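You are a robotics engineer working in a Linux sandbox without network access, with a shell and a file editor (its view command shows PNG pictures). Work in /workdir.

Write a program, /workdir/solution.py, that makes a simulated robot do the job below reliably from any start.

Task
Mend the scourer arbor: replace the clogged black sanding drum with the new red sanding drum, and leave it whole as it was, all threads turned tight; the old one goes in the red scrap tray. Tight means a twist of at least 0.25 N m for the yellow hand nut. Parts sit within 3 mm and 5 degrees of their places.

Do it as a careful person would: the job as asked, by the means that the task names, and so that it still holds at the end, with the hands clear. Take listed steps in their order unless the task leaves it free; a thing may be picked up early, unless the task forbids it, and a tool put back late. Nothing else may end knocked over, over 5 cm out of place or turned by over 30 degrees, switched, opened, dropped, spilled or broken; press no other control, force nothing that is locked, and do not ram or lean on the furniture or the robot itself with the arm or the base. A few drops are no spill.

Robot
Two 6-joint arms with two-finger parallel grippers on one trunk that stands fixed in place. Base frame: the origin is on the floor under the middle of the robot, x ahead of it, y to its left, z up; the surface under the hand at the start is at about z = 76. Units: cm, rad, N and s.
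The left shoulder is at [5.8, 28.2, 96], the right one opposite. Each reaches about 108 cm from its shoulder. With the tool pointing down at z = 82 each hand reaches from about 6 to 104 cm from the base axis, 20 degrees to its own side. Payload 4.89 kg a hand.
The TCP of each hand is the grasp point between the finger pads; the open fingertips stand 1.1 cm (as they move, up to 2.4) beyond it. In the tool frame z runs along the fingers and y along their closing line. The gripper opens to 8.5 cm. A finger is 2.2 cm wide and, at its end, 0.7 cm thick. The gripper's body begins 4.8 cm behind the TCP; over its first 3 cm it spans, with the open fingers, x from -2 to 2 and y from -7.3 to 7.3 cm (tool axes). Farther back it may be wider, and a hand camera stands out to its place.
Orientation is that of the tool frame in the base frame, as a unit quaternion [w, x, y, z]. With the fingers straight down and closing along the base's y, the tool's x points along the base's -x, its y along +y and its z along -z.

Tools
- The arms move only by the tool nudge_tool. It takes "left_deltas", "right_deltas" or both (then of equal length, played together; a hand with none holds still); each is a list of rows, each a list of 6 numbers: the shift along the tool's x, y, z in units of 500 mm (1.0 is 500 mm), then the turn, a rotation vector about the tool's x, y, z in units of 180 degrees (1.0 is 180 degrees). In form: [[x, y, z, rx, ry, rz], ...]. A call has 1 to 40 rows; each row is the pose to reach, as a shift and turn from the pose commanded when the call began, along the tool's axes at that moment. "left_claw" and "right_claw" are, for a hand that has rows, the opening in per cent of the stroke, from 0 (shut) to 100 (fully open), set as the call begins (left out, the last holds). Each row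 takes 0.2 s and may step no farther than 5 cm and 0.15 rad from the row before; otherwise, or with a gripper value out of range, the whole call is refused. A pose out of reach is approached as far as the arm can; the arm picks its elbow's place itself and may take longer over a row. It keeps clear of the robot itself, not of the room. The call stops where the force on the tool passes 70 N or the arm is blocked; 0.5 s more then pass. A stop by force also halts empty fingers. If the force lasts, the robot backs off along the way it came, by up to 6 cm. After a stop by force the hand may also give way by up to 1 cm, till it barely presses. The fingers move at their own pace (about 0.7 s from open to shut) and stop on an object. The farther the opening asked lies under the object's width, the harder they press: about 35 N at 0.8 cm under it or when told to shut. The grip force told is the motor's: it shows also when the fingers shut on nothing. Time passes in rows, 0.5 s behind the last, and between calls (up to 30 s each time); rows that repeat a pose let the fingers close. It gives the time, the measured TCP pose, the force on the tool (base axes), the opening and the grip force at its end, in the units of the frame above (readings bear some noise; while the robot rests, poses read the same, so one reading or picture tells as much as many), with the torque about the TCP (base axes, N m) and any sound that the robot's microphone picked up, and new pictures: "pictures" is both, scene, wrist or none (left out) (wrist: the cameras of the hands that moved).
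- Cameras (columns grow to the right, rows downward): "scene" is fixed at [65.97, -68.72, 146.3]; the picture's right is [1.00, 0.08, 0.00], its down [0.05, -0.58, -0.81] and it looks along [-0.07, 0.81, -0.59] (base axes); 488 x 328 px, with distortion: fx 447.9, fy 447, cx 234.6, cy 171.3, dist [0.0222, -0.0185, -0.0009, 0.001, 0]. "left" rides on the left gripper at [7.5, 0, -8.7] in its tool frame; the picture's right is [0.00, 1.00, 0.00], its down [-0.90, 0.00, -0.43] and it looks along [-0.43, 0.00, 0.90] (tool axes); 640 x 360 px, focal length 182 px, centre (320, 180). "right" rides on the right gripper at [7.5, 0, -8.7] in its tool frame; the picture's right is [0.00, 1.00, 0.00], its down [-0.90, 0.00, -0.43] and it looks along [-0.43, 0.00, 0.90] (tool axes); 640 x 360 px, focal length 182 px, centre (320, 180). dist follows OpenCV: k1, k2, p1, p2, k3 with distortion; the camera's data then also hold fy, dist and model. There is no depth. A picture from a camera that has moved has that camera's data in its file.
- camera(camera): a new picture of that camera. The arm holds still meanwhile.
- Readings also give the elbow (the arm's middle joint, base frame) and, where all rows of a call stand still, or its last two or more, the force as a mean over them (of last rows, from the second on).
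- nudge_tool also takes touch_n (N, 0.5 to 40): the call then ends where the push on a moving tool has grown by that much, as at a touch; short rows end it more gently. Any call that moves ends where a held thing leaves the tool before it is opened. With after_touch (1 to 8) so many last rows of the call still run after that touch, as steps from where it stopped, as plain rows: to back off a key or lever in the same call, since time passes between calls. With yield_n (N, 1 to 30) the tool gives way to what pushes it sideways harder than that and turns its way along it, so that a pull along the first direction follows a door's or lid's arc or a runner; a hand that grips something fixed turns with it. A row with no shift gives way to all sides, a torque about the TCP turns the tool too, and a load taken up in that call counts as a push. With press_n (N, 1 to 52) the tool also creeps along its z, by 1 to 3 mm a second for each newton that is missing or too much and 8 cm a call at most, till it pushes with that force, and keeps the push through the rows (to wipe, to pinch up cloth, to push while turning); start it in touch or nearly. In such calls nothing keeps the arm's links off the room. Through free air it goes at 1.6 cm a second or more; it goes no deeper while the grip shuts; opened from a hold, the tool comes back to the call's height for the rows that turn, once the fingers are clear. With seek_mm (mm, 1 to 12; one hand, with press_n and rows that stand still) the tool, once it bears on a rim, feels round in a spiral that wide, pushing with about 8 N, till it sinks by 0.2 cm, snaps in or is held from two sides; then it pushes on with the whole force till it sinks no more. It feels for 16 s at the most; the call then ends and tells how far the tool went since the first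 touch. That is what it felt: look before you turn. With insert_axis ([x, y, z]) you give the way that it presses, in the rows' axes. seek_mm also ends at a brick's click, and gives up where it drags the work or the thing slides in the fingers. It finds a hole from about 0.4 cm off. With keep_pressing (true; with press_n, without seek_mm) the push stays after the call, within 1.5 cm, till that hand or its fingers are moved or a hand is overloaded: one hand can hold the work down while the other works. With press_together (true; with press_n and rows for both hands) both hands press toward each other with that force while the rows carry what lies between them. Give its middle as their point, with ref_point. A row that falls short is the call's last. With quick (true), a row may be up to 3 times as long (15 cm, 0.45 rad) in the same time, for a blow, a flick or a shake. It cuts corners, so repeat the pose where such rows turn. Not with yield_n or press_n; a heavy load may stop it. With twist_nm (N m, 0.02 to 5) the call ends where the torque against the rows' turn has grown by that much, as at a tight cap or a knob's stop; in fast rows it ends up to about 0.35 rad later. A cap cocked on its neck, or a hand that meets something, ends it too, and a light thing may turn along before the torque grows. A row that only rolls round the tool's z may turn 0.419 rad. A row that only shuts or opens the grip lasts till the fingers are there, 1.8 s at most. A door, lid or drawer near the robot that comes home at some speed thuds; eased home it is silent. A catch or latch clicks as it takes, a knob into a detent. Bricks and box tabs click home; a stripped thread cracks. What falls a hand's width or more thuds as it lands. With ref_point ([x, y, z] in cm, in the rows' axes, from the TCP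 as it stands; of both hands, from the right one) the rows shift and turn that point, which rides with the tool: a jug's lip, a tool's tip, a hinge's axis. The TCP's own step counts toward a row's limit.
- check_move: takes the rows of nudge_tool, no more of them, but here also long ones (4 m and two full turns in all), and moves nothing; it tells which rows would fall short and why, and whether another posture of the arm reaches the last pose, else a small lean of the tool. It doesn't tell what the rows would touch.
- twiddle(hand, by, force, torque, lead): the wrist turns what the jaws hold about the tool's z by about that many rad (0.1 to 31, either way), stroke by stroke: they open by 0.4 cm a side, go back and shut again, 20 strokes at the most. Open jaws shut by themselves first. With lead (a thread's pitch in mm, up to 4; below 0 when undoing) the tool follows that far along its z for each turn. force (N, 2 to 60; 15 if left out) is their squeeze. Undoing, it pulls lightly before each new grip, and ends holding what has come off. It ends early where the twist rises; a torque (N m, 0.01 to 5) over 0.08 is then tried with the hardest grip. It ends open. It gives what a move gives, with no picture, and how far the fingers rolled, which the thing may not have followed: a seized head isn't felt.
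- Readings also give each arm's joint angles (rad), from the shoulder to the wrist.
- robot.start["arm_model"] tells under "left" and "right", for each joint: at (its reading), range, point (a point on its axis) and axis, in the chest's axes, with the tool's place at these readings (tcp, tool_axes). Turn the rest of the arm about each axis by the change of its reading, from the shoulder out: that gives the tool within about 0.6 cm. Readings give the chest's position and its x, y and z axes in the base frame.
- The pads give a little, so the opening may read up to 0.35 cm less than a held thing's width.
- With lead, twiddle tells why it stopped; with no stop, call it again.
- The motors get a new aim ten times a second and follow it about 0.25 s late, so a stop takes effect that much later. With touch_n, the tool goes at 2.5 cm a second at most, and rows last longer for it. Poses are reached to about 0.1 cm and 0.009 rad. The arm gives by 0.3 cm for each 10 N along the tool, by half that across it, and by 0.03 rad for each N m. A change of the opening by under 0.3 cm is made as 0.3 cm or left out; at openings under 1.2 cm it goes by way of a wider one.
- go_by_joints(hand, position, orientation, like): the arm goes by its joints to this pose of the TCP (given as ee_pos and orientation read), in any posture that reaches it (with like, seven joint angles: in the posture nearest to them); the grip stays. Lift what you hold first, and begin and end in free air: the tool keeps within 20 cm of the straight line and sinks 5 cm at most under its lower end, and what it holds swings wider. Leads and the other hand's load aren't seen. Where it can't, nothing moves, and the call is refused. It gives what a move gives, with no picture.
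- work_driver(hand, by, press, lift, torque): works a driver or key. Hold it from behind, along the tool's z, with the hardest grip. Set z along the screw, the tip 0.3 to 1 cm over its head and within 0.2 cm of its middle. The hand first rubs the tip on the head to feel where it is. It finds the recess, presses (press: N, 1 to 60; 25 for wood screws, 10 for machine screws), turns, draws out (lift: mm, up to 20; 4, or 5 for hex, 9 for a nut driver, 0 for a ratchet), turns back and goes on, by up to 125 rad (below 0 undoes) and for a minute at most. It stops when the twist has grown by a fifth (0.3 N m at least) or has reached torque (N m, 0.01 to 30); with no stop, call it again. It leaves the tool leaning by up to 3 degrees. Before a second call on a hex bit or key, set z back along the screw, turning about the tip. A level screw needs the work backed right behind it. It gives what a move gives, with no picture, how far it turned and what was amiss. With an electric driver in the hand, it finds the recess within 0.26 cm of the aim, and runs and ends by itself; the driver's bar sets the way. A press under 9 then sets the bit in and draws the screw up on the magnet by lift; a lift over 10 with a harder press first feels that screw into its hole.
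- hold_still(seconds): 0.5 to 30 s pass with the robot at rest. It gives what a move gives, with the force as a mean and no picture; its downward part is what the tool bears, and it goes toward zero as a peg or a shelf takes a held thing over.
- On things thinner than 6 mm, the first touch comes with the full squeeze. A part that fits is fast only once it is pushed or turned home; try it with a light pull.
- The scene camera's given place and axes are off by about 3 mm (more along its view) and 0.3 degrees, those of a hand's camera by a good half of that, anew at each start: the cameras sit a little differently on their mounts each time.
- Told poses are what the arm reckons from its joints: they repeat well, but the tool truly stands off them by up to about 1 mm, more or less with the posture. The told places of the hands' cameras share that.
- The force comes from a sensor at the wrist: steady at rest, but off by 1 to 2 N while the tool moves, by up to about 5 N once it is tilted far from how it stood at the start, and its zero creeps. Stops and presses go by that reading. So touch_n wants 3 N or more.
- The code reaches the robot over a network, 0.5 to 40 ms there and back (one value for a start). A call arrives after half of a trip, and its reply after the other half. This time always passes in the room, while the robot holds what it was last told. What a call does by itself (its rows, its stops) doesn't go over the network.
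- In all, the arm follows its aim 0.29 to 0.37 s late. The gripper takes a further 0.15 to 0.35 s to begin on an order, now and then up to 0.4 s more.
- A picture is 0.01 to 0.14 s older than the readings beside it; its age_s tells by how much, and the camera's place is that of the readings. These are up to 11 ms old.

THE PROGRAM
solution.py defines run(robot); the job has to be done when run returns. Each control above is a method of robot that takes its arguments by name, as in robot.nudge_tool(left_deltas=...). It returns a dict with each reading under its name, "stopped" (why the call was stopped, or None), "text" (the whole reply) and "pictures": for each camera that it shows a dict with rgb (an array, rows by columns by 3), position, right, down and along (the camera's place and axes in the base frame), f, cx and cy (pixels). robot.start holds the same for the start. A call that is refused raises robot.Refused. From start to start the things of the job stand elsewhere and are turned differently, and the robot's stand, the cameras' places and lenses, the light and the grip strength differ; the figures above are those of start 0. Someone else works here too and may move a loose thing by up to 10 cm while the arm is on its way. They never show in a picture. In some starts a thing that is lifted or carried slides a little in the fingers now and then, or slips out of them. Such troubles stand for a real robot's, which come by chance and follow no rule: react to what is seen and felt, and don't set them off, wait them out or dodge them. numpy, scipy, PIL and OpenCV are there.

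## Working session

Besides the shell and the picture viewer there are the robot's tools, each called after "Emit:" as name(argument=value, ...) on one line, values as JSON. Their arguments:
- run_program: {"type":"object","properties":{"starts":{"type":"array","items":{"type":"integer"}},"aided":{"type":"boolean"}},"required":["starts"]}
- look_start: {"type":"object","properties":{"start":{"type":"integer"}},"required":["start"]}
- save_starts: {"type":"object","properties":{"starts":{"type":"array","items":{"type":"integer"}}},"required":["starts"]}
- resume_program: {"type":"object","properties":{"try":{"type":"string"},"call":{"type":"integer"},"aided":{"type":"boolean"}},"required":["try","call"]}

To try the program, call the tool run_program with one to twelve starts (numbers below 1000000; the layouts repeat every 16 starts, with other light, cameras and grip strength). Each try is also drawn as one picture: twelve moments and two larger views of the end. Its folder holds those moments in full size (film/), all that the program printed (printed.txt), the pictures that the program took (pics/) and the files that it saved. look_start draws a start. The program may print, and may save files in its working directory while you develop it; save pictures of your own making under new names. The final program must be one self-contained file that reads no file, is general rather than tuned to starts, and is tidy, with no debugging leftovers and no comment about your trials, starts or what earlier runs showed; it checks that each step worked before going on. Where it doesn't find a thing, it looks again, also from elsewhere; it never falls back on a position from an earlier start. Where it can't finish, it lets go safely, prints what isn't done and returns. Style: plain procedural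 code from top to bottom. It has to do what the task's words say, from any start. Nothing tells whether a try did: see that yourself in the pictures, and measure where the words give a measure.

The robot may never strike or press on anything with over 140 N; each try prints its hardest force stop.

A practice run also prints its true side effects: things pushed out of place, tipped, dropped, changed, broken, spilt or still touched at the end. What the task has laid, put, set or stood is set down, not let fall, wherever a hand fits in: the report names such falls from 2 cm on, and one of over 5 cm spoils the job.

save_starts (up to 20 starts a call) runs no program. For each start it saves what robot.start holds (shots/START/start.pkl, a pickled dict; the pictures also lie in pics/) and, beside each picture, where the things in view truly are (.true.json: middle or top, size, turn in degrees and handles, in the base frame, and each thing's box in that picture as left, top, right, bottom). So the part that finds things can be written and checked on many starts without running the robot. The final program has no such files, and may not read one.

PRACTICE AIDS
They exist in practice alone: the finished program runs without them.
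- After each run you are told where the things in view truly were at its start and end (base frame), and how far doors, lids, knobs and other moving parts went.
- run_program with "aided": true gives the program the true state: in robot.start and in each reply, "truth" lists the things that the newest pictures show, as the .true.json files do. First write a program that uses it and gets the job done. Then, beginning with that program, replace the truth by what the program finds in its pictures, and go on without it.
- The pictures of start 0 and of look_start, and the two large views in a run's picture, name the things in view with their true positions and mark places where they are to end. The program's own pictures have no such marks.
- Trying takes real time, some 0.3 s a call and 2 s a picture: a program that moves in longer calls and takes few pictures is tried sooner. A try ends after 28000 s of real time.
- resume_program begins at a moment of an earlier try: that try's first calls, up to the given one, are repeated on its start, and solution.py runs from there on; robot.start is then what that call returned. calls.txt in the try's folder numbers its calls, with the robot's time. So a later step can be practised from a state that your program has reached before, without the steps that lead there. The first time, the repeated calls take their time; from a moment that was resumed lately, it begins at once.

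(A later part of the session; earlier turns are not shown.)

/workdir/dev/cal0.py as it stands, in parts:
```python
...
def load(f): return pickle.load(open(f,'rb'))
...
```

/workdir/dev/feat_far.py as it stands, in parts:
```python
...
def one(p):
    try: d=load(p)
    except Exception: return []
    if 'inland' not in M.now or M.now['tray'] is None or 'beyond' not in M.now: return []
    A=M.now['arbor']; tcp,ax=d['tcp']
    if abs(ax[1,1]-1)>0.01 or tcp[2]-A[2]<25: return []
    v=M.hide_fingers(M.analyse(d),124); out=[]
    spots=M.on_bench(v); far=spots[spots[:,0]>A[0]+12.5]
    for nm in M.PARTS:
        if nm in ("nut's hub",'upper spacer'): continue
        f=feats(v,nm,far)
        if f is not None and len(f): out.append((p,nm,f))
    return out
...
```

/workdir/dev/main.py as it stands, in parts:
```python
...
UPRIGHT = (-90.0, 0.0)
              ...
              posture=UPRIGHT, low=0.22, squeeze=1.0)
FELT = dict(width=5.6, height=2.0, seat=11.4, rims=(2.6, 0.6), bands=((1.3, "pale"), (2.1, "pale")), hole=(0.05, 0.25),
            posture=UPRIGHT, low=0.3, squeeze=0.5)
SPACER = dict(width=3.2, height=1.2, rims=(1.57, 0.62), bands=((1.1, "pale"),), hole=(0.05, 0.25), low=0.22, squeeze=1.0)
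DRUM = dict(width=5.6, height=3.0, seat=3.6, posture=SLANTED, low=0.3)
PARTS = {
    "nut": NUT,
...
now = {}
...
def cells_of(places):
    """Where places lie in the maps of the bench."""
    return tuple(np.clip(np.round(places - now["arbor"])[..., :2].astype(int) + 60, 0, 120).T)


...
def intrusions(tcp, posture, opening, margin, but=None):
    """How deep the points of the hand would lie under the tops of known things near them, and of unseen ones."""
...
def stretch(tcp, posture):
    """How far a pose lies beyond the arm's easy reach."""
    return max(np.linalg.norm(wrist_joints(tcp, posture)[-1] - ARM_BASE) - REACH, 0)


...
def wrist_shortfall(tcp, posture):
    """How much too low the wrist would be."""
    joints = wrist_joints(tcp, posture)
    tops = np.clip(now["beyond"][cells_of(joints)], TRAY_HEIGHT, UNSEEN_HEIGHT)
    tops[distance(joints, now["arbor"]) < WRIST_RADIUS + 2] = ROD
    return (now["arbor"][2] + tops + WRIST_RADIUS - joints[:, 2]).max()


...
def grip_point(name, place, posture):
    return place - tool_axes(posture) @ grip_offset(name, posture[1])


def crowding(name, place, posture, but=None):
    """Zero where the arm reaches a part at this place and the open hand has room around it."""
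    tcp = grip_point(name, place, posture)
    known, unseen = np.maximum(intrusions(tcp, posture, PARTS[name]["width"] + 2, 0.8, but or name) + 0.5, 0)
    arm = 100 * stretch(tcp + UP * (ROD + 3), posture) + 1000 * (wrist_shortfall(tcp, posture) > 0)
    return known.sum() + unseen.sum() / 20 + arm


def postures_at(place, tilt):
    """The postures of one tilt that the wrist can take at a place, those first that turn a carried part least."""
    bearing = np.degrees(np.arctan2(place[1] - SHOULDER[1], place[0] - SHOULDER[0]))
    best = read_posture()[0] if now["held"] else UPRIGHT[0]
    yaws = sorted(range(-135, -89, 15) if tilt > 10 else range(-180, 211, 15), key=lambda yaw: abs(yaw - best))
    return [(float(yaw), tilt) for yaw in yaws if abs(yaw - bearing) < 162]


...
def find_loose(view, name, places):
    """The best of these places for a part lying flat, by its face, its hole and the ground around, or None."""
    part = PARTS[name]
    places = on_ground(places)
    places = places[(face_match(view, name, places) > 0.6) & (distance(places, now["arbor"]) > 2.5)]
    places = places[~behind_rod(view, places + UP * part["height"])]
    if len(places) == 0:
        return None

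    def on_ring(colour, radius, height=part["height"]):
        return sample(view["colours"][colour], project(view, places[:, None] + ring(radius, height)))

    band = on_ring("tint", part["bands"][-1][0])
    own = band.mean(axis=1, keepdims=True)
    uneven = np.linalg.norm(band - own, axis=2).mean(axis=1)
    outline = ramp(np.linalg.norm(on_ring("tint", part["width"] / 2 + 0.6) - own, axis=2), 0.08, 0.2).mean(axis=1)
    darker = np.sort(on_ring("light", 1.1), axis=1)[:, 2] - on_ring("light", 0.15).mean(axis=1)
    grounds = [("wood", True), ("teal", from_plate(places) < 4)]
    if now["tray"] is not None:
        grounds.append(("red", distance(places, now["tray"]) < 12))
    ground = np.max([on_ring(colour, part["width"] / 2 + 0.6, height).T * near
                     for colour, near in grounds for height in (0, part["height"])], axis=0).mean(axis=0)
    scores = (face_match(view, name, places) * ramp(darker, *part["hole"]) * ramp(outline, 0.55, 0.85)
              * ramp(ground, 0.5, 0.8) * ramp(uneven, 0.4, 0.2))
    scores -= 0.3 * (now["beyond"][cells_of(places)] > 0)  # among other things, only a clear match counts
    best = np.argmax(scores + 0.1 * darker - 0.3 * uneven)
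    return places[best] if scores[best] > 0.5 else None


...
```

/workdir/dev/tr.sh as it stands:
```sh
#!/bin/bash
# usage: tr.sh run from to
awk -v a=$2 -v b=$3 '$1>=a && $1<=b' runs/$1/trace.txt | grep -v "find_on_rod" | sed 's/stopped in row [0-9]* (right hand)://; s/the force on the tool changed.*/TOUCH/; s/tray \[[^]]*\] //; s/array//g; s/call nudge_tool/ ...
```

```bash
cd /workdir && python - <<'EOF'
import pickle,glob,os
for r in sorted(glob.glob('runs/0[12]*')):
    ps=sorted(glob.glob(r+'/p*.pkl'))
    if not ps: continue
    good=[p for p in ps if os.path.getsize(p)>1000]
    try:
        d=pickle.load(open(good[-1],'rb')); k=[x for x in ('beyond','inland','unseen','plate') if x in d['now']]
    except Exception as e: k=str(e)
    print(r,len(ps),len(good),k)
EOF
```

```text
runs/010_start0 85 85 ['inland']
runs/010_start3 94 94 ['inland']
runs/013_start1 85 85 ['inland']
runs/013_start2 98 98 ['inland']
runs/013_start4 88 88 ['inland']
runs/013_start5 82 82 ['inland']
runs/013_start6 82 82 ['inland']
runs/013_start7 87 87 ['inland']
runs/013_start8 93 93 ['inland']
runs/013_start9 79 79 ['inland']
runs/014_start10 84 84 ['inland']
runs/014_start11 59 59 ['inland']
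runs/014_start12 40 40 ['inland']
runs/014_start13 40 40 ['inland']
runs/014_start14 81 81 ['inland']
runs/014_start15 18 18 ['inland']
runs/015_start16 36 36 ['inland']
runs/015_start17 61 61 ['inland']
runs/015_start18 100 100 ['inland']
runs/015_start19 91 91 ['inland']
runs/015_start20 101 101 ['inland']
runs/015_start21 95 95 ['inland']
runs/016_start22 18 18 ['inland', 'plate']
runs/016_start23 100 100 ['inland', 'plate']
runs/016_start24 101 101 ['inland', 'plate']
runs/016_start25 96 96 ['inland', 'plate']
runs/016_start26 29 29 ['inland', 'plate']
runs/016_start27 52 52 ['inland', 'plate']
runs/017_start28 100 100 ['inland', 'plate']
runs/017_start30 100 100 ['inland', 'plate']
runs/017_start33 113 113 ['inland', 'plate']
runs/018_start36 18 18 ['inland', 'plate']
runs/018_start37 88 88 ['inland', 'plate']
runs/018_start38 80 80 ['inland', 'plate']
runs/018_start39 90 90 ['inland', 'plate']
runs/018_start40 83 83 ['inland', 'plate']
runs/018_start41 85 85 ['inland', 'plate']
runs/018_start42 81 81 ['inland', 'plate']
runs/018_start43 85 85 ['inland', 'plate']
runs/018_start44 94 94 ['inland', 'plate']
runs/018_start45 88 88 ['inland', 'plate']
runs/018_start46 87 87 ['inland', 'plate']
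runs/018_start47 145 145 ['inland', 'plate']
runs/019_start29 18 18 ['inland', 'plate']
runs/019_start31 112 112 ['inland', 'plate']
runs/019_start32 131 131 ['inland', 'plate']
runs/019_start34 104 104 ['inland', 'plate']
runs/019_start35 117 117 ['inland', 'plate']
runs/019_start47 128 128 ['inland', 'plate']
runs/020_start32 132 132 ['inland', 'plate']
runs/020_start36 114 114 ['inland', 'plate']
runs/020_start38 64 64 ['inland', 'plate']
runs/020_start41 99 99 ['inland', 'plate']
runs/020_start45 128 128 ['inland', 'plate']
runs/020_start47 106 106 ['inland', 'plate']
runs/021_start48 42 42 ['beyond', 'inland', 'plate']
runs/021_start49 43 43 ['beyond', 'inland', 'plate']
runs/021_start50 43 43 ['beyond', 'inland', 'plate']
runs/021_start51 47 47 ['beyond', 'inland', 'plate']
runs/021_start52 21 21 ['beyond', 'inland', 'plate']
runs/021_start53 43 43 ['beyond', 'inland', 'plate']
runs/021_start54 39 39 ['beyond', 'inland', 'plate']
runs/021_start55 40 40 ['beyond', 'inland', 'plate']
runs/021_start56 38 38 ['beyond', 'inland', 'plate']
runs/021_start57 38 38 ['beyond', 'inland', 'plate']
runs/021_start58 38 38 ['beyond', 'inland', 'plate']
runs/021_start59 39 39 ['beyond', 'inland', 'plate']
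runs/024_start52 15 15 ['beyond', 'inland', 'plate']
```

```bash
cd /workdir && sed -i "s/ or 'beyond' not in M.now: return \[\]/ or 'plate' not in M.now: return []\n    M.now.setdefault('beyond',np.zeros((121,121)))/" dev/feat_far.py && time timeout 560 python dev/feat_far.py 1 runs/024_start52 runs/021_* runs/020_* runs/019_* 2>&1 | tail; python - <<'EOF'
import pickle,numpy as np
np.set_printoptions(precision=2,suppress=True,linewidth=200)
res=pickle.load(open('/tmp/featfar.pkl','rb'))
print(len(res))
n=0
for p,nm,f in res:
    b=f[np.argmax(f[:,2]+0.1*f[:,4]-0.3*f[:,7])]
    if b[2]>0.45: print(p[5:-4],nm,b); n+=1
    if n>90: break
EOF
```

```text
1739
494
024_start52/p002 lower spacer [19.1  -4.7   0.97  0.97  1.18  1.    1.    0.03  5.  ]
024_start52/p004 flange [19.1  -4.7   0.48  0.48  1.28  1.    1.    0.11  5.  ]
024_start52/p004 lower spacer [18.75 -5.05  0.61  0.61  1.61  1.    1.    0.13  5.  ]
024_start52/p007 lower spacer [19.1  -5.05  0.84  0.84  1.45  1.    1.    0.06  5.  ]
024_start52/p009 lower spacer [18.75 -4.7   0.96  0.96  1.3   1.    1.    0.06  5.  ]
024_start52/p011 lower spacer [18.75 -4.7   0.69  0.69  1.26  1.    1.    0.06  5.  ]
024_start52/p013 felt bob [ 21.2  -33.05   0.57   0.58   0.25   0.9    0.82   0.19   7.  ]
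024_start52/p013 lower spacer [ 21.9  -29.55   0.61   0.72   0.7    0.85   0.76   0.18   8.  ]
024_start52/p014 flange [19.1  -5.05  0.48  0.48  1.36  1.    1.    0.13  5.  ]
020_start36/p048 felt bob [ 21.2  -35.85   0.46   0.66   0.28   0.86   0.71   0.16   0.  ]
020_start38/p017 felt bob [ 21.2  -35.5    0.57   0.63   0.28   0.82   0.85   0.2    0.  ]
020_start38/p058 felt bob [ 21.2  -30.95   0.54   0.64   0.35   0.81   0.89   0.21   0.  ]
020_start41/p036 felt bob [ 21.2  -35.5    0.58   0.65   0.23   0.85   0.87   0.18   0.  ]
020_start41/p079 felt bob [ 21.2  -35.85   0.51   0.69   0.28   0.88   0.72   0.16   0.  ]
020_start47/p036 felt bob [ 21.2  -32.7    0.6    0.62   0.28   0.84   0.8    0.19   0.  ]
020_start47/p036 lower spacer [ 21.55 -29.55   0.54   0.68   0.38   0.86   0.74   0.16   0.  ]
020_start47/p104 felt bob [ 21.2  -34.8    0.58   0.66   0.27   0.81   0.81   0.19   0.  ]
019_start32/p015 old drum [29.25 -5.4   0.45  0.49 -0.03  0.88  0.81  0.22  0.  ]
019_start32/p037 old drum [33.45 -7.85  0.46  0.8  -0.19  0.86  0.67  0.19  0.  ]
019_start32/p051 old drum [29.25 -5.4   0.46  0.5  -0.11  0.84  0.81  0.21  0.  ]
019_start34/p017 felt bob [ 21.2  -35.15   0.67   0.67   0.43   0.86   0.81   0.2    0.  ]
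019_start34/p033 felt bob [ 21.2  -31.3    0.61   0.61   0.29   0.87   0.93   0.19   0.  ]
019_start34/p040 felt bob [ 21.2  -35.85   0.64   0.67   0.31   0.93   0.8    0.21   0.  ]
019_start34/p040 lower spacer [ 21.55 -29.9    0.63   0.79   0.53   0.79   0.82   0.16   0.  ]
019_start34/p048 felt bob [ 21.2  -35.85   0.52   0.67   0.44   0.83   0.76   0.21   0.  ]
019_start34/p079 felt bob [ 21.2  -34.8    0.64   0.64   0.29   0.9    0.81   0.19   0.  ]
019_start34/p079 lower spacer [ 21.55 -30.25   0.51   0.88   0.25   0.76   0.74   0.15   0.  ]
019_start35/p020 felt bob [ 21.2  -35.5    0.48   0.62   0.26   0.84   0.76   0.21   0.  ]
019_start35/p020 lower spacer [ 21.55 -29.9    0.5    0.89   0.33   0.76   0.74   0.1    0.  ]
019_start35/p030 felt bob [ 21.2  -35.5    0.51   0.65   0.25   0.82   0.77   0.17   0.  ]
019_start35/p037 felt bob [ 21.2  -32.7    0.66   0.66   0.29   0.85   0.81   0.17   0.  ]
019_start35/p077 felt bob [ 21.2  -35.85   0.57   0.68   0.35   0.86   0.75   0.17   0.  ]
019_start35/p089 felt bob [ 21.2  -35.85   0.51   0.68   0.26   0.9    0.73   0.17   0.  ]
019_start47/p023 felt bob [ 21.2  -34.8    0.55   0.62   0.27   0.84   0.78   0.2    0.  ]
019_start47/p030 felt bob [ 21.2  -30.95   0.51   0.61   0.38   0.82   0.88   0.21   0.  ]
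019_start47/p037 felt bob [ 20.85 -34.8    0.48   0.59   0.45   0.95   0.8    0.24   0.  ]
019_start47/p064 felt bob [ 21.2  -34.8    0.49   0.65   0.26   0.84   0.76   0.22   0.  ]
019_start47/p080 felt bob [ 20.85 -34.8    0.45   0.57   0.39   0.93   0.85   0.24   0.  ]
019_start47/p097 felt bob [ 21.2  -30.95   0.57   0.63   0.36   0.84   0.89   0.21   0.  ]
019_start47/p101 felt bob [ 21.2  -34.8    0.53   0.67   0.24   0.82   0.78   0.19   0.  ]
real	0m55.919s
user	1m35.947s
sys	0m9.712s
```

```bash
cd /workdir && python - <<'EOF'
s=open('dev/main.py').read()
a='''    scores -= 0.3 * (now["beyond"][cells_of(places)] > 0)  # among other things, only a clear match counts
'''
b='''    scores -= 0.3 * (now["beyond"][cells_of(places)] > 0) * (outline * ground < 0.9)  # print can look like a part
'''
assert a in s
open('dev/main.py','w').write(s.replace(a,b))
EOF
awk 'length>120{print FILENAME": "FNR}' dev/main.py; python dev/test_park.py runs/021_start5[0-9] runs/021_start4[89] 2>&1 | cut -c1-230; cat dev/main.py dev/tail.py dev/resume.py > solution.py
```

```text
dev/main.py: 46
021_start50 [66. -1.] [11.8  9.8] [ 0. -1.] [  6. -13.] [[-4, -14, 3], [4, 14, 3], [-11, 10, 3], [-12, -8, 3], [1, -22, 3], [-15, 1, 3]] ALLFREE 0.1
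      7th [([-9.0, -22.0], -90.0), ([-15.0, -16.0], -90.0), ([-6.0, 15.0], -105.0)] nut flip [([-15.0, -15.0], -90.0), ([-10.0, -3.0], -90.0), ([-11.0, 5.0], -90.0)]
021_start51 [56. -1.] [12. 10.] [ 0. -1.] [  5. -23.] [[-3, -15, 3], [-11, -10, 3], [3, 14, 3], [-11, 9, 3], [-15, 0, 3], [6, -12, 3]] [False, True, True, True, True, True, True] 0.1
      7th [([-11.0, -20.0], -90.0), ([-1.0, -22.0], -90.0), ([-6.0, 15.0], -105.0)] nut flip [([-16.0, -15.0], -90.0), ([-10.0, -5.0], -90.0)]
021_start52 [71.  4.] [12.3  9.8] [ 0. -1.] [  0. -22.] [[-5, -14, 3], [5, -14, 3], [-11, 10, 3], [-13, -7, 3], [-2, 14, 3], [-16, 2, 3]] ALLFREE 0.1
      7th [([-10.0, -22.0], -90.0), ([-16.0, -16.0], -90.0), ([-15.0, 15.0], -90.0)] nut flip [([-16.0, -13.0], -90.0), ([-10.0, 1.0], -90.0)]
021_start53 [76. -1.] [12. 10.] [ 0. -1.] [  4. -16.] [[-6, -14, 3], [-11, 10, 3], [-13, -7, 3], [-3, -23, 3], [-3, 14, 3], [-15, 2, 3]] ALLFREE 0.1
      7th [([-13.0, -21.0], -90.0), ([0.0, -11.0], -135.0), ([-15.0, 15.0], -90.0)] nut flip [([-15.0, -15.0], -90.0), ([-11.0, 6.0], -90.0)]
021_start54 [61. -1.] [11.8  9.8] [ 0. -1.] [-12. -14.] [[-2, -15, 3], [-11, 9, 3], [1, 13, 3], [-14, -4, 3], [7, -12, 3], [5, -22, 3]] ALLFREE 0.3
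      7th [([-9.0, -22.0], -90.0), ([-16.0, 15.0], -90.0), ([-16.0, 5.0], -90.0)] nut flip [([-16.0, 5.0], -90.0), ([-9.0, 14.0], -90.0), ([-16.0, -8.0], -90.0)]
021_start55 [61.  4.] [11.8  9.8] [ 0. -1.] [-13. -16.] [[-3, -15, 3], [4, 14, 3], [-11, 10, 3], [-13, -6, 3], [6, -12, 3], [4, -22, 3]] ALLFREE 0.5
      7th [([-10.0, -22.0], -90.0), ([-16.0, 3.0], -90.0), ([-6.0, 15.0], -105.0)] nut flip [([-16.0, 3.0], -90.0), ([-11.0, -10.0], -90.0)]
021_start56 [66.  4.] [12.3  9.8] [ 0. -1.] [ -6. -10.] [[3, -15, 3], [-11, 10, 3], [-5, -20, 3], [-14, -5, 3], [-2, 14, 3], [-14, -15, 3]] ALLFREE 0.6
      7th [([-16.0, 2.0], -90.0), ([7.0, -22.0], -90.0), ([-15.0, -22.0], -90.0)] nut flip [([-16.0, 2.0], -90.0), ([-12.0, -9.0], -90.0)]
021_start57 [61. -1.] [11.8  9.8] [ 0. -1.] [  5. -16.] [[-5, -14, 3], [4, 14, 3], [-11, 10, 3], [-13, -8, 3], [-15, 1, 3], [-10, -22, 3]] ALLFREE 0.5
      7th [([0.0, -22.0], -90.0), ([1.0, -11.0], -135.0), ([-6.0, 15.0], -105.0)] nut flip [([-15.0, -15.0], -90.0), ([-10.0, -4.0], -90.0)]
021_start58 [66. -1.] [11.8  9.8] [ 0. -1.] [ -5. -23.] [[-1, -14, 3], [-10, -11, 3], [-11, 10, 3], [1, 12, 3], [-14, -2, 3], [5, -22, 3]] [False, True, True, True, True, True, True] 0.1
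      7th [([-12.0, -21.0], -90.0), ([7.0, -11.0], -105.0), ([-15.0, 15.0], -90.0)] nut flip [([-15.0, -15.0], -90.0), ([-15.0, 5.0], -90.0), ([-15.0, -7.0], -90.0)]
021_start59 [56. -1.] [12. 10.] [ 0. -1.] [-10. -23.] [[-3, -15, 3], [-11, -10, 3], [-11, 9, 3], [2, 14, 3], [-15, 0, 3], [6, -12, 3]] [False, True, True, True, True, True, True] 0.2
      7th [([4.0, -22.0], -90.0), ([-16.0, -18.0], -90.0), ([-16.0, 15.0], -90.0)] nut flip [([-16.0, -15.0], -90.0), ([-10.0, -5.0], -90.0)]
021_start48 [61. -1.] [12. 10.] [ 0. -1.] [ -4. -12.] [[4, 14, 3], [-11, 10, 3], [5, -15, 3], [-13, -7, 3], [-2, -22, 3], [-16, 2, 3]] ALLFREE 0.2
      7th [([-10.0, -16.0], -90.0), ([-5.0, 14.0], -120.0), ([7.0, -22.0], -90.0)] nut flip [([-11.0, -15.0], -90.0), ([-10.0, 1.0], -90.0), ([-9.0, 14.0], -90.0)]
021_start49 [76.  4.] [11.8 10. ] [ 0. -1.] [-11. -19.] [[-3, -14, 3], [-12, -9, 3], [-11, 10, 3], [0, -23, 3], [-15, 0, 3], [6, -11, 3]] ALLFREE 0.4
      7th [([7.0, -22.0], -90.0), ([-15.0, 15.0], -90.0), ([-15.0, -14.0], -90.0)] nut flip [([-16.0, -13.0], -90.0), ([-10.0, -5.0], -90.0)]
```

Emit:
resume_program(try="021_start52", call=194)

```text
start 52: the program ran to its end; ended at 765 s after 95 calls; force stops 0; side effects: none; picture: runs/025_start52/film.png
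truly, at the start (base frame, cm): new red sanding drum middle [71.3, -18.3, 77.5], turned -179.0 degrees; blue sanding drum middle [71.0, 4.0, 85.0], turned -90.0 degrees; felt bob middle [71.0, 4.0, 88.4], turned -90.0 degrees; arbor flange middle [71.0, 4.0, 89.9], turned -90.0 degrees; yellow hand nut middle [71.0, 4.0, 91.3], turned -90.0 degrees; clogged black sanding drum middle [71.0, 4.0, 81.1], turned -90.0 degrees; red scrap tray top [61.0, 29.0, 76.4], turned -90.0 degrees; red scrap tray middle [61.0, 29.0, 77.5], turned -90.0 degrees
truly, at the end (base frame, cm): new red sanding drum middle [71.0, 4.0, 81.1], turned -179.0 degrees; arbor spacer middle [89.9, -1.0, 76.6], turned -129.0 degrees; blue sanding drum middle [69.1, 18.0, 77.2], turned -120.0 degrees; arbor spacer middle [58.1, -3.1, 76.6], turned -90.0 degrees; felt bob middle [60.0, 13.9, 77.0], turned -90.0 degrees; arbor flange middle [76.1, -10.1, 76.5], turned -89.0 degrees; yellow hand nut middle [66.0, -10.1, 76.9], turned -14.0 degrees; clogged black sanding drum middle [61.3, 29.6, 77.9], turned -90.0 degrees; red scrap tray top [61.1, 28.9, 76.4], turned -90.0 degrees; low carton left flap middle [101.5, -7.2, 91.6], turned to 103.3 degrees (shut 0.0, open 150.0); low carton front flap middle [91.2, -21.0, 81.9], turned to -60.1 degrees (shut 0.0, open 150.0)
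truly, parts that move: low carton left flap turns from 0 (shut) to 150 (open) degrees: 110 at the start, 103.3 to 110 on the way, 103.3 at the end; low carton front flap turns from 0 (shut) to 150 (open) degrees: -60 at the start, -60.1 to -60 on the way, -60.1 at the end; low carton back flap turns from 0 (shut) to 150 (open) degrees: 125 at the start, 125 to 125.1 on the way, 125.1 at the end; low carton right flap turns from 0 (shut) to 150 (open) degrees: 176 at the start, 176 to 176.3 on the way, 176.3 at the end
The lower spacer: the hand met something on the way down. Looking again.
The lower spacer: the hand met something on the way down. Looking again.
The lower spacer: the hand met something on the way down. Looking again.
The lower spacer: the hand met something on the way down. Looking again.
The lower spacer: the hand met something on the way down. Looking again.
The lower spacer: the hand met something on the way down. Looking again.
The lower spacer: the hand met something on the way down. Looking again.
The lower spacer: the hand met something on the way down. Looking again.
The lower spacer: the hand met something on the way down. Looking again.
Stopped the lower spacer could not be brought to its place
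```

```bash
cd /workdir && dev/tr.sh 025_start52 0 9999 200 | grep -v survey | head -70; ls runs/025_start52
```

```text
 581 look 1
 582 look 2
 582 == put_on (lower spacer)
 582 == take_off (lower spacer)
 582 == gather (lower spacer)
 586 look 3
 586 find_askew (view lower spacer) -> ()
 592 ['right_claw'] [18.78 -4.9 24.2 ] F [-1.06, 0.55, 0.07] Tz -0.07 w 5.64 g 0.0 
 594 ['touch_n'] [18.76 -4.86 22.71] F [-1.2, 1.7, 1.4] Tz -0.08 w 5.64 g 0.0 TOUCH
 594 feel_down (16.80 0.50 4) -> True
 594 == let_go ()
 602 ['right_claw'] [ -3.94 -10.08 32.04] F [-0.4, 0.31, -0.22] Tz -0.02 w 8.53 g 0.0 
 602 look 4
 602 == put_on (lower spacer)
 602 == take_off (lower spacer)
 602 == gather (lower spacer)
 605 look 5
 605 find_askew (view lower spacer) -> ()
 613 ['right_claw'] [18.87 -5.07 24.2 ] F [-0.85, 0.32, 0.98] Tz -0.08 w 5.64 g 0.2 
 615 ['touch_n'] [18.87 -5.02 20.02] F [-1.0, 1.5, 1.3] Tz -0.07 w 5.64 g 0.1 TOUCH
 615 feel_down (16.80 0.50 4) -> True
 615 == let_go ()
 623 ['right_claw'] [ -3.93 -10.07 32.14] F [-0.72, 0.04, 0.05] Tz -0.02 w 8.53 g 0.0 
 623 look 6
 623 == put_on (lower spacer)
 623 == take_off (lower spacer)
 623 == gather (lower spacer)
 627 look 7
 627 find_askew (view lower spacer) -> ()
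 633 ['right_claw'] [18.39 -4.96 24.19] F [-1.65, 0.74, 0.42] Tz -0.12 w 5.64 g 0.2 
 635 ['touch_n'] [18.41 -4.9 22.73] F [-1.0, 1.5, 1.2] Tz -0.06 w 5.64 g 0.1 TOUCH
 635 feel_down (16.80 0.50 4) -> True
 635 == let_go ()
 642 ['right_claw'] [ -4.03 -10. 31.96] F [-0.71, 0.29, 0.32] Tz -0.02 w 8.53 g 0.1 
 642 look 8
 642 == put_on (lower spacer)
 642 == take_off (lower spacer)
 642 == gather (lower spacer)
 646 look 9
 646 find_askew (view lower spacer) -> ()
 653 ['right_claw'] [18.9 -5.46 24.12] F [-1.03, 0.43, 0.58] Tz -0.07 w 5.64 g 0.0 
 656 ['touch_n'] [18.88 -5.4 20.2 ] F [-1.3, 0.9, 2.1] Tz -0.11 w 5.64 g 0.1 TOUCH
 656 feel_down (16.80 0.50 4) -> True
 656 == let_go ()
 664 ['right_claw'] [ -3.94 -10. 31.89] F [-0.79, 0.19, 0.1] Tz -0.01 w 8.53 g 0.1 
 664 look 10
 664 == put_on (lower spacer)
 664 == take_off (lower spacer)
 664 == gather (lower spacer)
 667 look 11
 667 find_askew (view lower spacer) -> ()
 672 ['right_claw'] [18.74 -5.62 23.98] F [-1.22, -0.08, 1.93] Tz -0.11 w 5.64 g 0.1 
 674 ['touch_n'] [18.77 -5.62 20.32] F [-1.2, 1.2, 2.4] Tz -0.09 w 5.64 g 0.0 TOUCH
 674 feel_down (16.80 0.50 4) -> True
 674 == let_go ()
 683 ['right_claw'] [-4.01 -9.96 31.98] F [-0.58, 0.47, 0.07] Tz -0.03 w 8.53 g 0.1 
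 683 look 12
 683 == put_on (lower spacer)
 683 == take_off (lower spacer)
 683 == gather (lower spacer)
 686 look 13
 686 find_askew (view lower spacer) -> ()
 693 ['right_claw'] [18.4 -4.95 24.25] F [-1.22, 1.02, 0.43] Tz -0.13 w 5.64 g 0.1 
 696 ['touch_n'] [18.42 -4.93 20.15] F [-1.3, 0.6, 1.2] Tz -0.08 w 5.64 g 0.1 TOUCH
 696 feel_down (16.80 0.50 4) -> True
 696 == let_go ()
 704 ['right_claw'] [ -3.91 -10.12 32.03] F [-0.63, 0.11, 0.26] Tz -0.03 w 8.53 g 0.1 
 704 look 14
 704 == put_on (lower spacer)
 704 == take_off (lower spacer)
calls.txt
film
film.png
p001.pkl
p002.pkl
p003.pkl
p004.pkl
p005.pkl
p006.pkl
p007.pkl
p008.pkl
p009.pkl
p010.pkl
p011.pkl
p012.pkl
p013.pkl
p014.pkl
p015.pkl
p016.pkl
p017.pkl
p018.pkl
p019.pkl
p020.pkl
pics
printed.txt
solution.py
trace.txt
```

View /workdir/runs/025_start52/film.png

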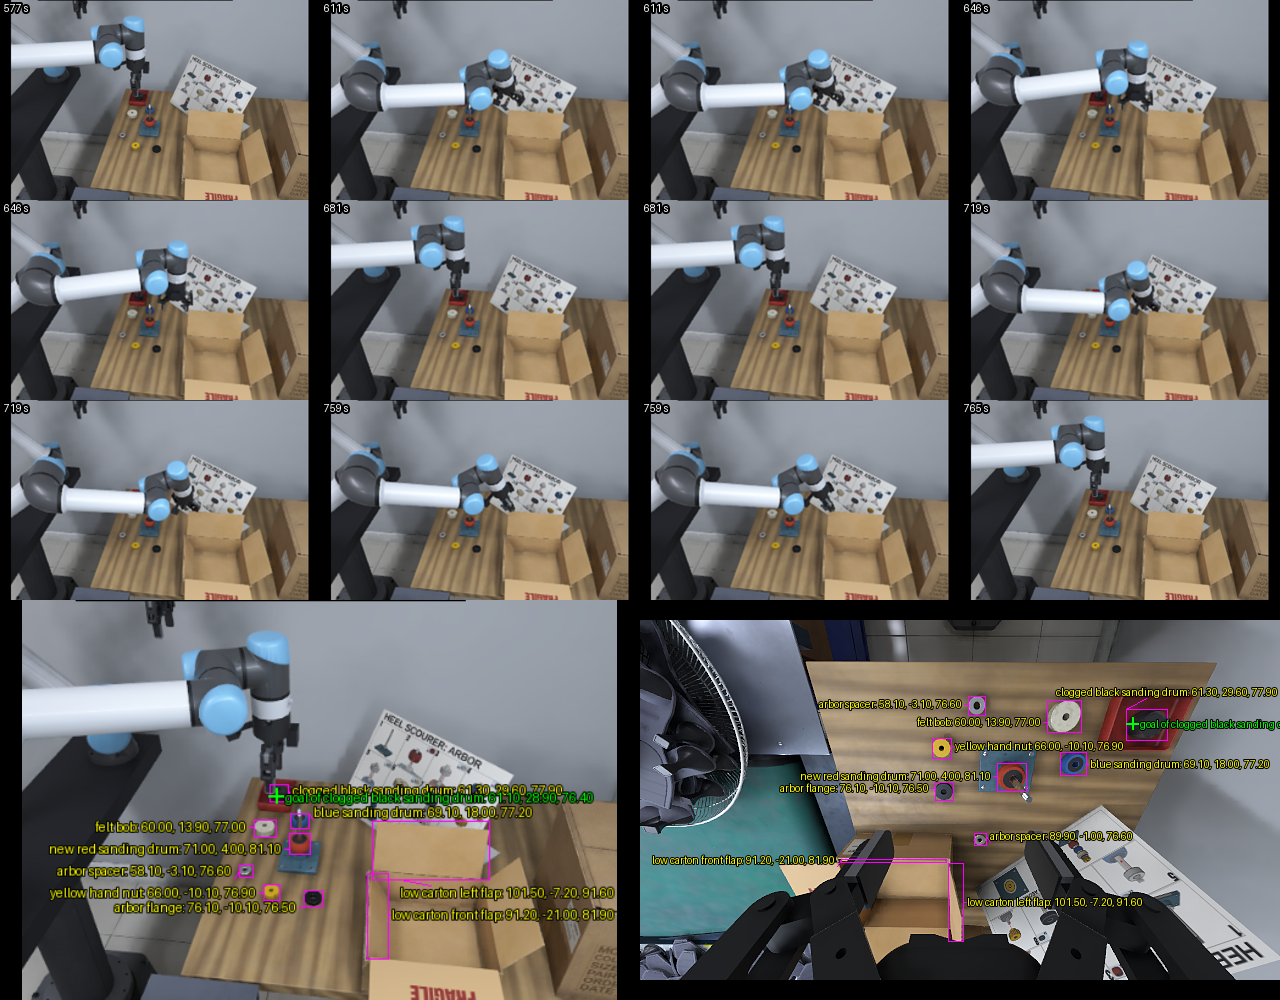

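```bash
cd /workdir && cat > /tmp/t.py <<'EOF'
import sys,numpy as np
sys.path.insert(0,'dev'); import main as M; from crops import *
d=load('runs/025_start52/p003.pkl'); n=M.now
name='lower spacer'; place=n['places'][name]; print(place-n['arbor'])
rows=[]
for tilt in (0.,-25.,45.):
    for p in M.postures_at(place,tilt):
        tcp=M.grip_point(name,place,p)
        k,u=np.maximum(M.intrusions(tcp,p,5.2,0.8,name)+0.5,0)
        rows.append((M.crowding(name,place,p),p,k.sum(),u.sum()/20,M.stretch(tcp,p),M.stretch(tcp+M.UP*19.3,p),M.wrist_shortfall(tcp,p)))
for r in sorted(rows)[:22]: print(round(r[0]),r[1],np.round(r[2:],1))
print(n['beyond'][70:85,40:75:2].round().astype(int))
EOF
python /tmp/t.py
```

```text
[19.1 -4.7  0. ]
31 (30.0, -25.0) [ 0.  31.4  0.   0.  -9.1]
32 (45.0, -25.0) [ 0.  31.9  0.   0.  -9.5]
32 (-135.0, 45.0) [ 0.  32.   0.   0.  -1.9]
35 (60.0, -25.0) [  0.   35.1   0.    0.  -10.2]
37 (-120.0, 45.0) [ 0.  37.4  0.   0.  -2.9]
39 (75.0, -25.0) [  0.   38.7   0.    0.  -11.2]
42 (-105.0, 45.0) [ 0.  42.1  0.   0.  -4.7]
49 (-90.0, 45.0) [ 0.  48.8  0.   0.  -6.3]
224 (90.0, -25.0) [  0.   42.8   0.    1.8 -11.3]
520 (105.0, -25.0) [ 0.  43.4  1.4  4.8 -8.3]
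704 (-15.0, 0.0) [  0.   35.2   3.    6.7 -13.3]
704 (15.0, 0.0) [  0.   35.2   3.    6.7 -13.3]
704 (-60.0, 0.0) [  0.   35.2   3.    6.7 -13.3]
704 (60.0, 0.0) [  0.   35.2   3.    6.7 -13.3]
704 (0.0, 0.0) [  0.   35.3   3.    6.7 -13.3]
704 (-30.0, 0.0) [  0.   35.3   3.    6.7 -13.3]
704 (30.0, 0.0) [  0.   35.3   3.    6.7 -13.3]
704 (-75.0, 0.0) [  0.   35.4   3.    6.7 -13.3]
704 (75.0, 0.0) [  0.   35.4   3.    6.7 -13.3]
704 (-45.0, 0.0) [  0.   35.5   3.    6.7 -13.3]
704 (45.0, 0.0) [  0.   35.5   3.    6.7 -13.3]
704 (-105.0, 0.0) [  0.   35.7   3.    6.7 -13.3]
[[-5 -5 -5 -5 -5 -5 -5 -5 -5 -5 -5 -5 -5 -5 -5 -5 -5 -5]
 [-4 -4 -4 -4 -4 -4 -4 -4 -4 -4 -4 -4 -4 -4 -4 -4 -4 -4]
 [-3 -3 -3 -3 -3 -3 -3 -3 -3 -3 -3 -3 -3 -3 -3 -3 -3 -3]
 [-2 -2 -2 -2 -2 -2 -2 -2 -2 -2 -2 -2 -2 -2 -2 -2 -2 -2]
 [-1 -1 -1 -1 -1 -1 -1 -1 -1 -1 -1 -1 -1 -1 -1 -1 -1 -1]
 [ 1  1  1  1  1  1  1  1  1  1  1  1  1  1  1  1  1  1]
 [ 2  2  2  2  2  2  2  2  2  2  2  2  2  2  2  2  2  2]
 [ 3  3  3  3  3  3  3  3  3  3  3  3  3  3  3  3  3  3]
 [ 4  4  4  4  4  4  4  4  4  4  4  4  4  4  4  4  4  4]
 [ 5  5  5  5  5  5  5  5  5  5  5  5  5  5  5  5  5  5]
 [ 6  6  6  6  6  6  6  6  6  6  6  6  6  6  6  6  6  6]
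 [ 7  7  7  7  7  7  7  7  7  7  7  7  7  7  7  7  7  7]
 [ 8  8  8  8  8  8  8  8  8  8  8  8  8  8  8  8  8  8]
 [ 9  9  9  9  9  9  9  9  9  9  9  9  9  9  9  9  9  9]
 [10 10 10 10 10 10 10 10 10 10 10 10 10 10 10 10 10 10]]
```

```bash
cd /workdir && python - <<'EOF'
s=open('dev/main.py').read()
a='''FELT = dict(width=5.6, height=2.0, seat=11.4, rims=(2.6, 0.6), bands=((1.3, "pale"), (2.1, "pale")), hole=(0.05, 0.25),
            posture=UPRIGHT, low=0.3, squeeze=0.5)
SPACER = dict(width=3.2, height=1.2, rims=(1.57, 0.62), bands=((1.1, "pale"),), hole=(0.05, 0.25), low=0.22, squeeze=1.0)
'''
b='''FELT = dict(width=5.6, height=2.0, seat=11.4, rims=(2.6, 0.6), bands=((1.3, "pale"), (2.1, "pale")),
            hole=(0.05, 0.25), posture=UPRIGHT, low=0.3, squeeze=0.5)
SPACER = dict(width=3.2, height=1.2, rims=(1.57, 0.62), bands=((1.1, "pale"),), hole=(0.05, 0.25),
              low=0.22, squeeze=1.0)
'''
assert a in s
open('dev/main.py','w').write(s.replace(a,b))
EOF
awk 'length>120{print FILENAME": "FNR}' dev/main.py; cat dev/main.py dev/tail.py > solution.py; python -c "import ast;ast.parse(open('solution.py').read())"; df -h /workdir | tail -1
```

```text
/dev/vda        252G  5.8G   76G   8% /
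```

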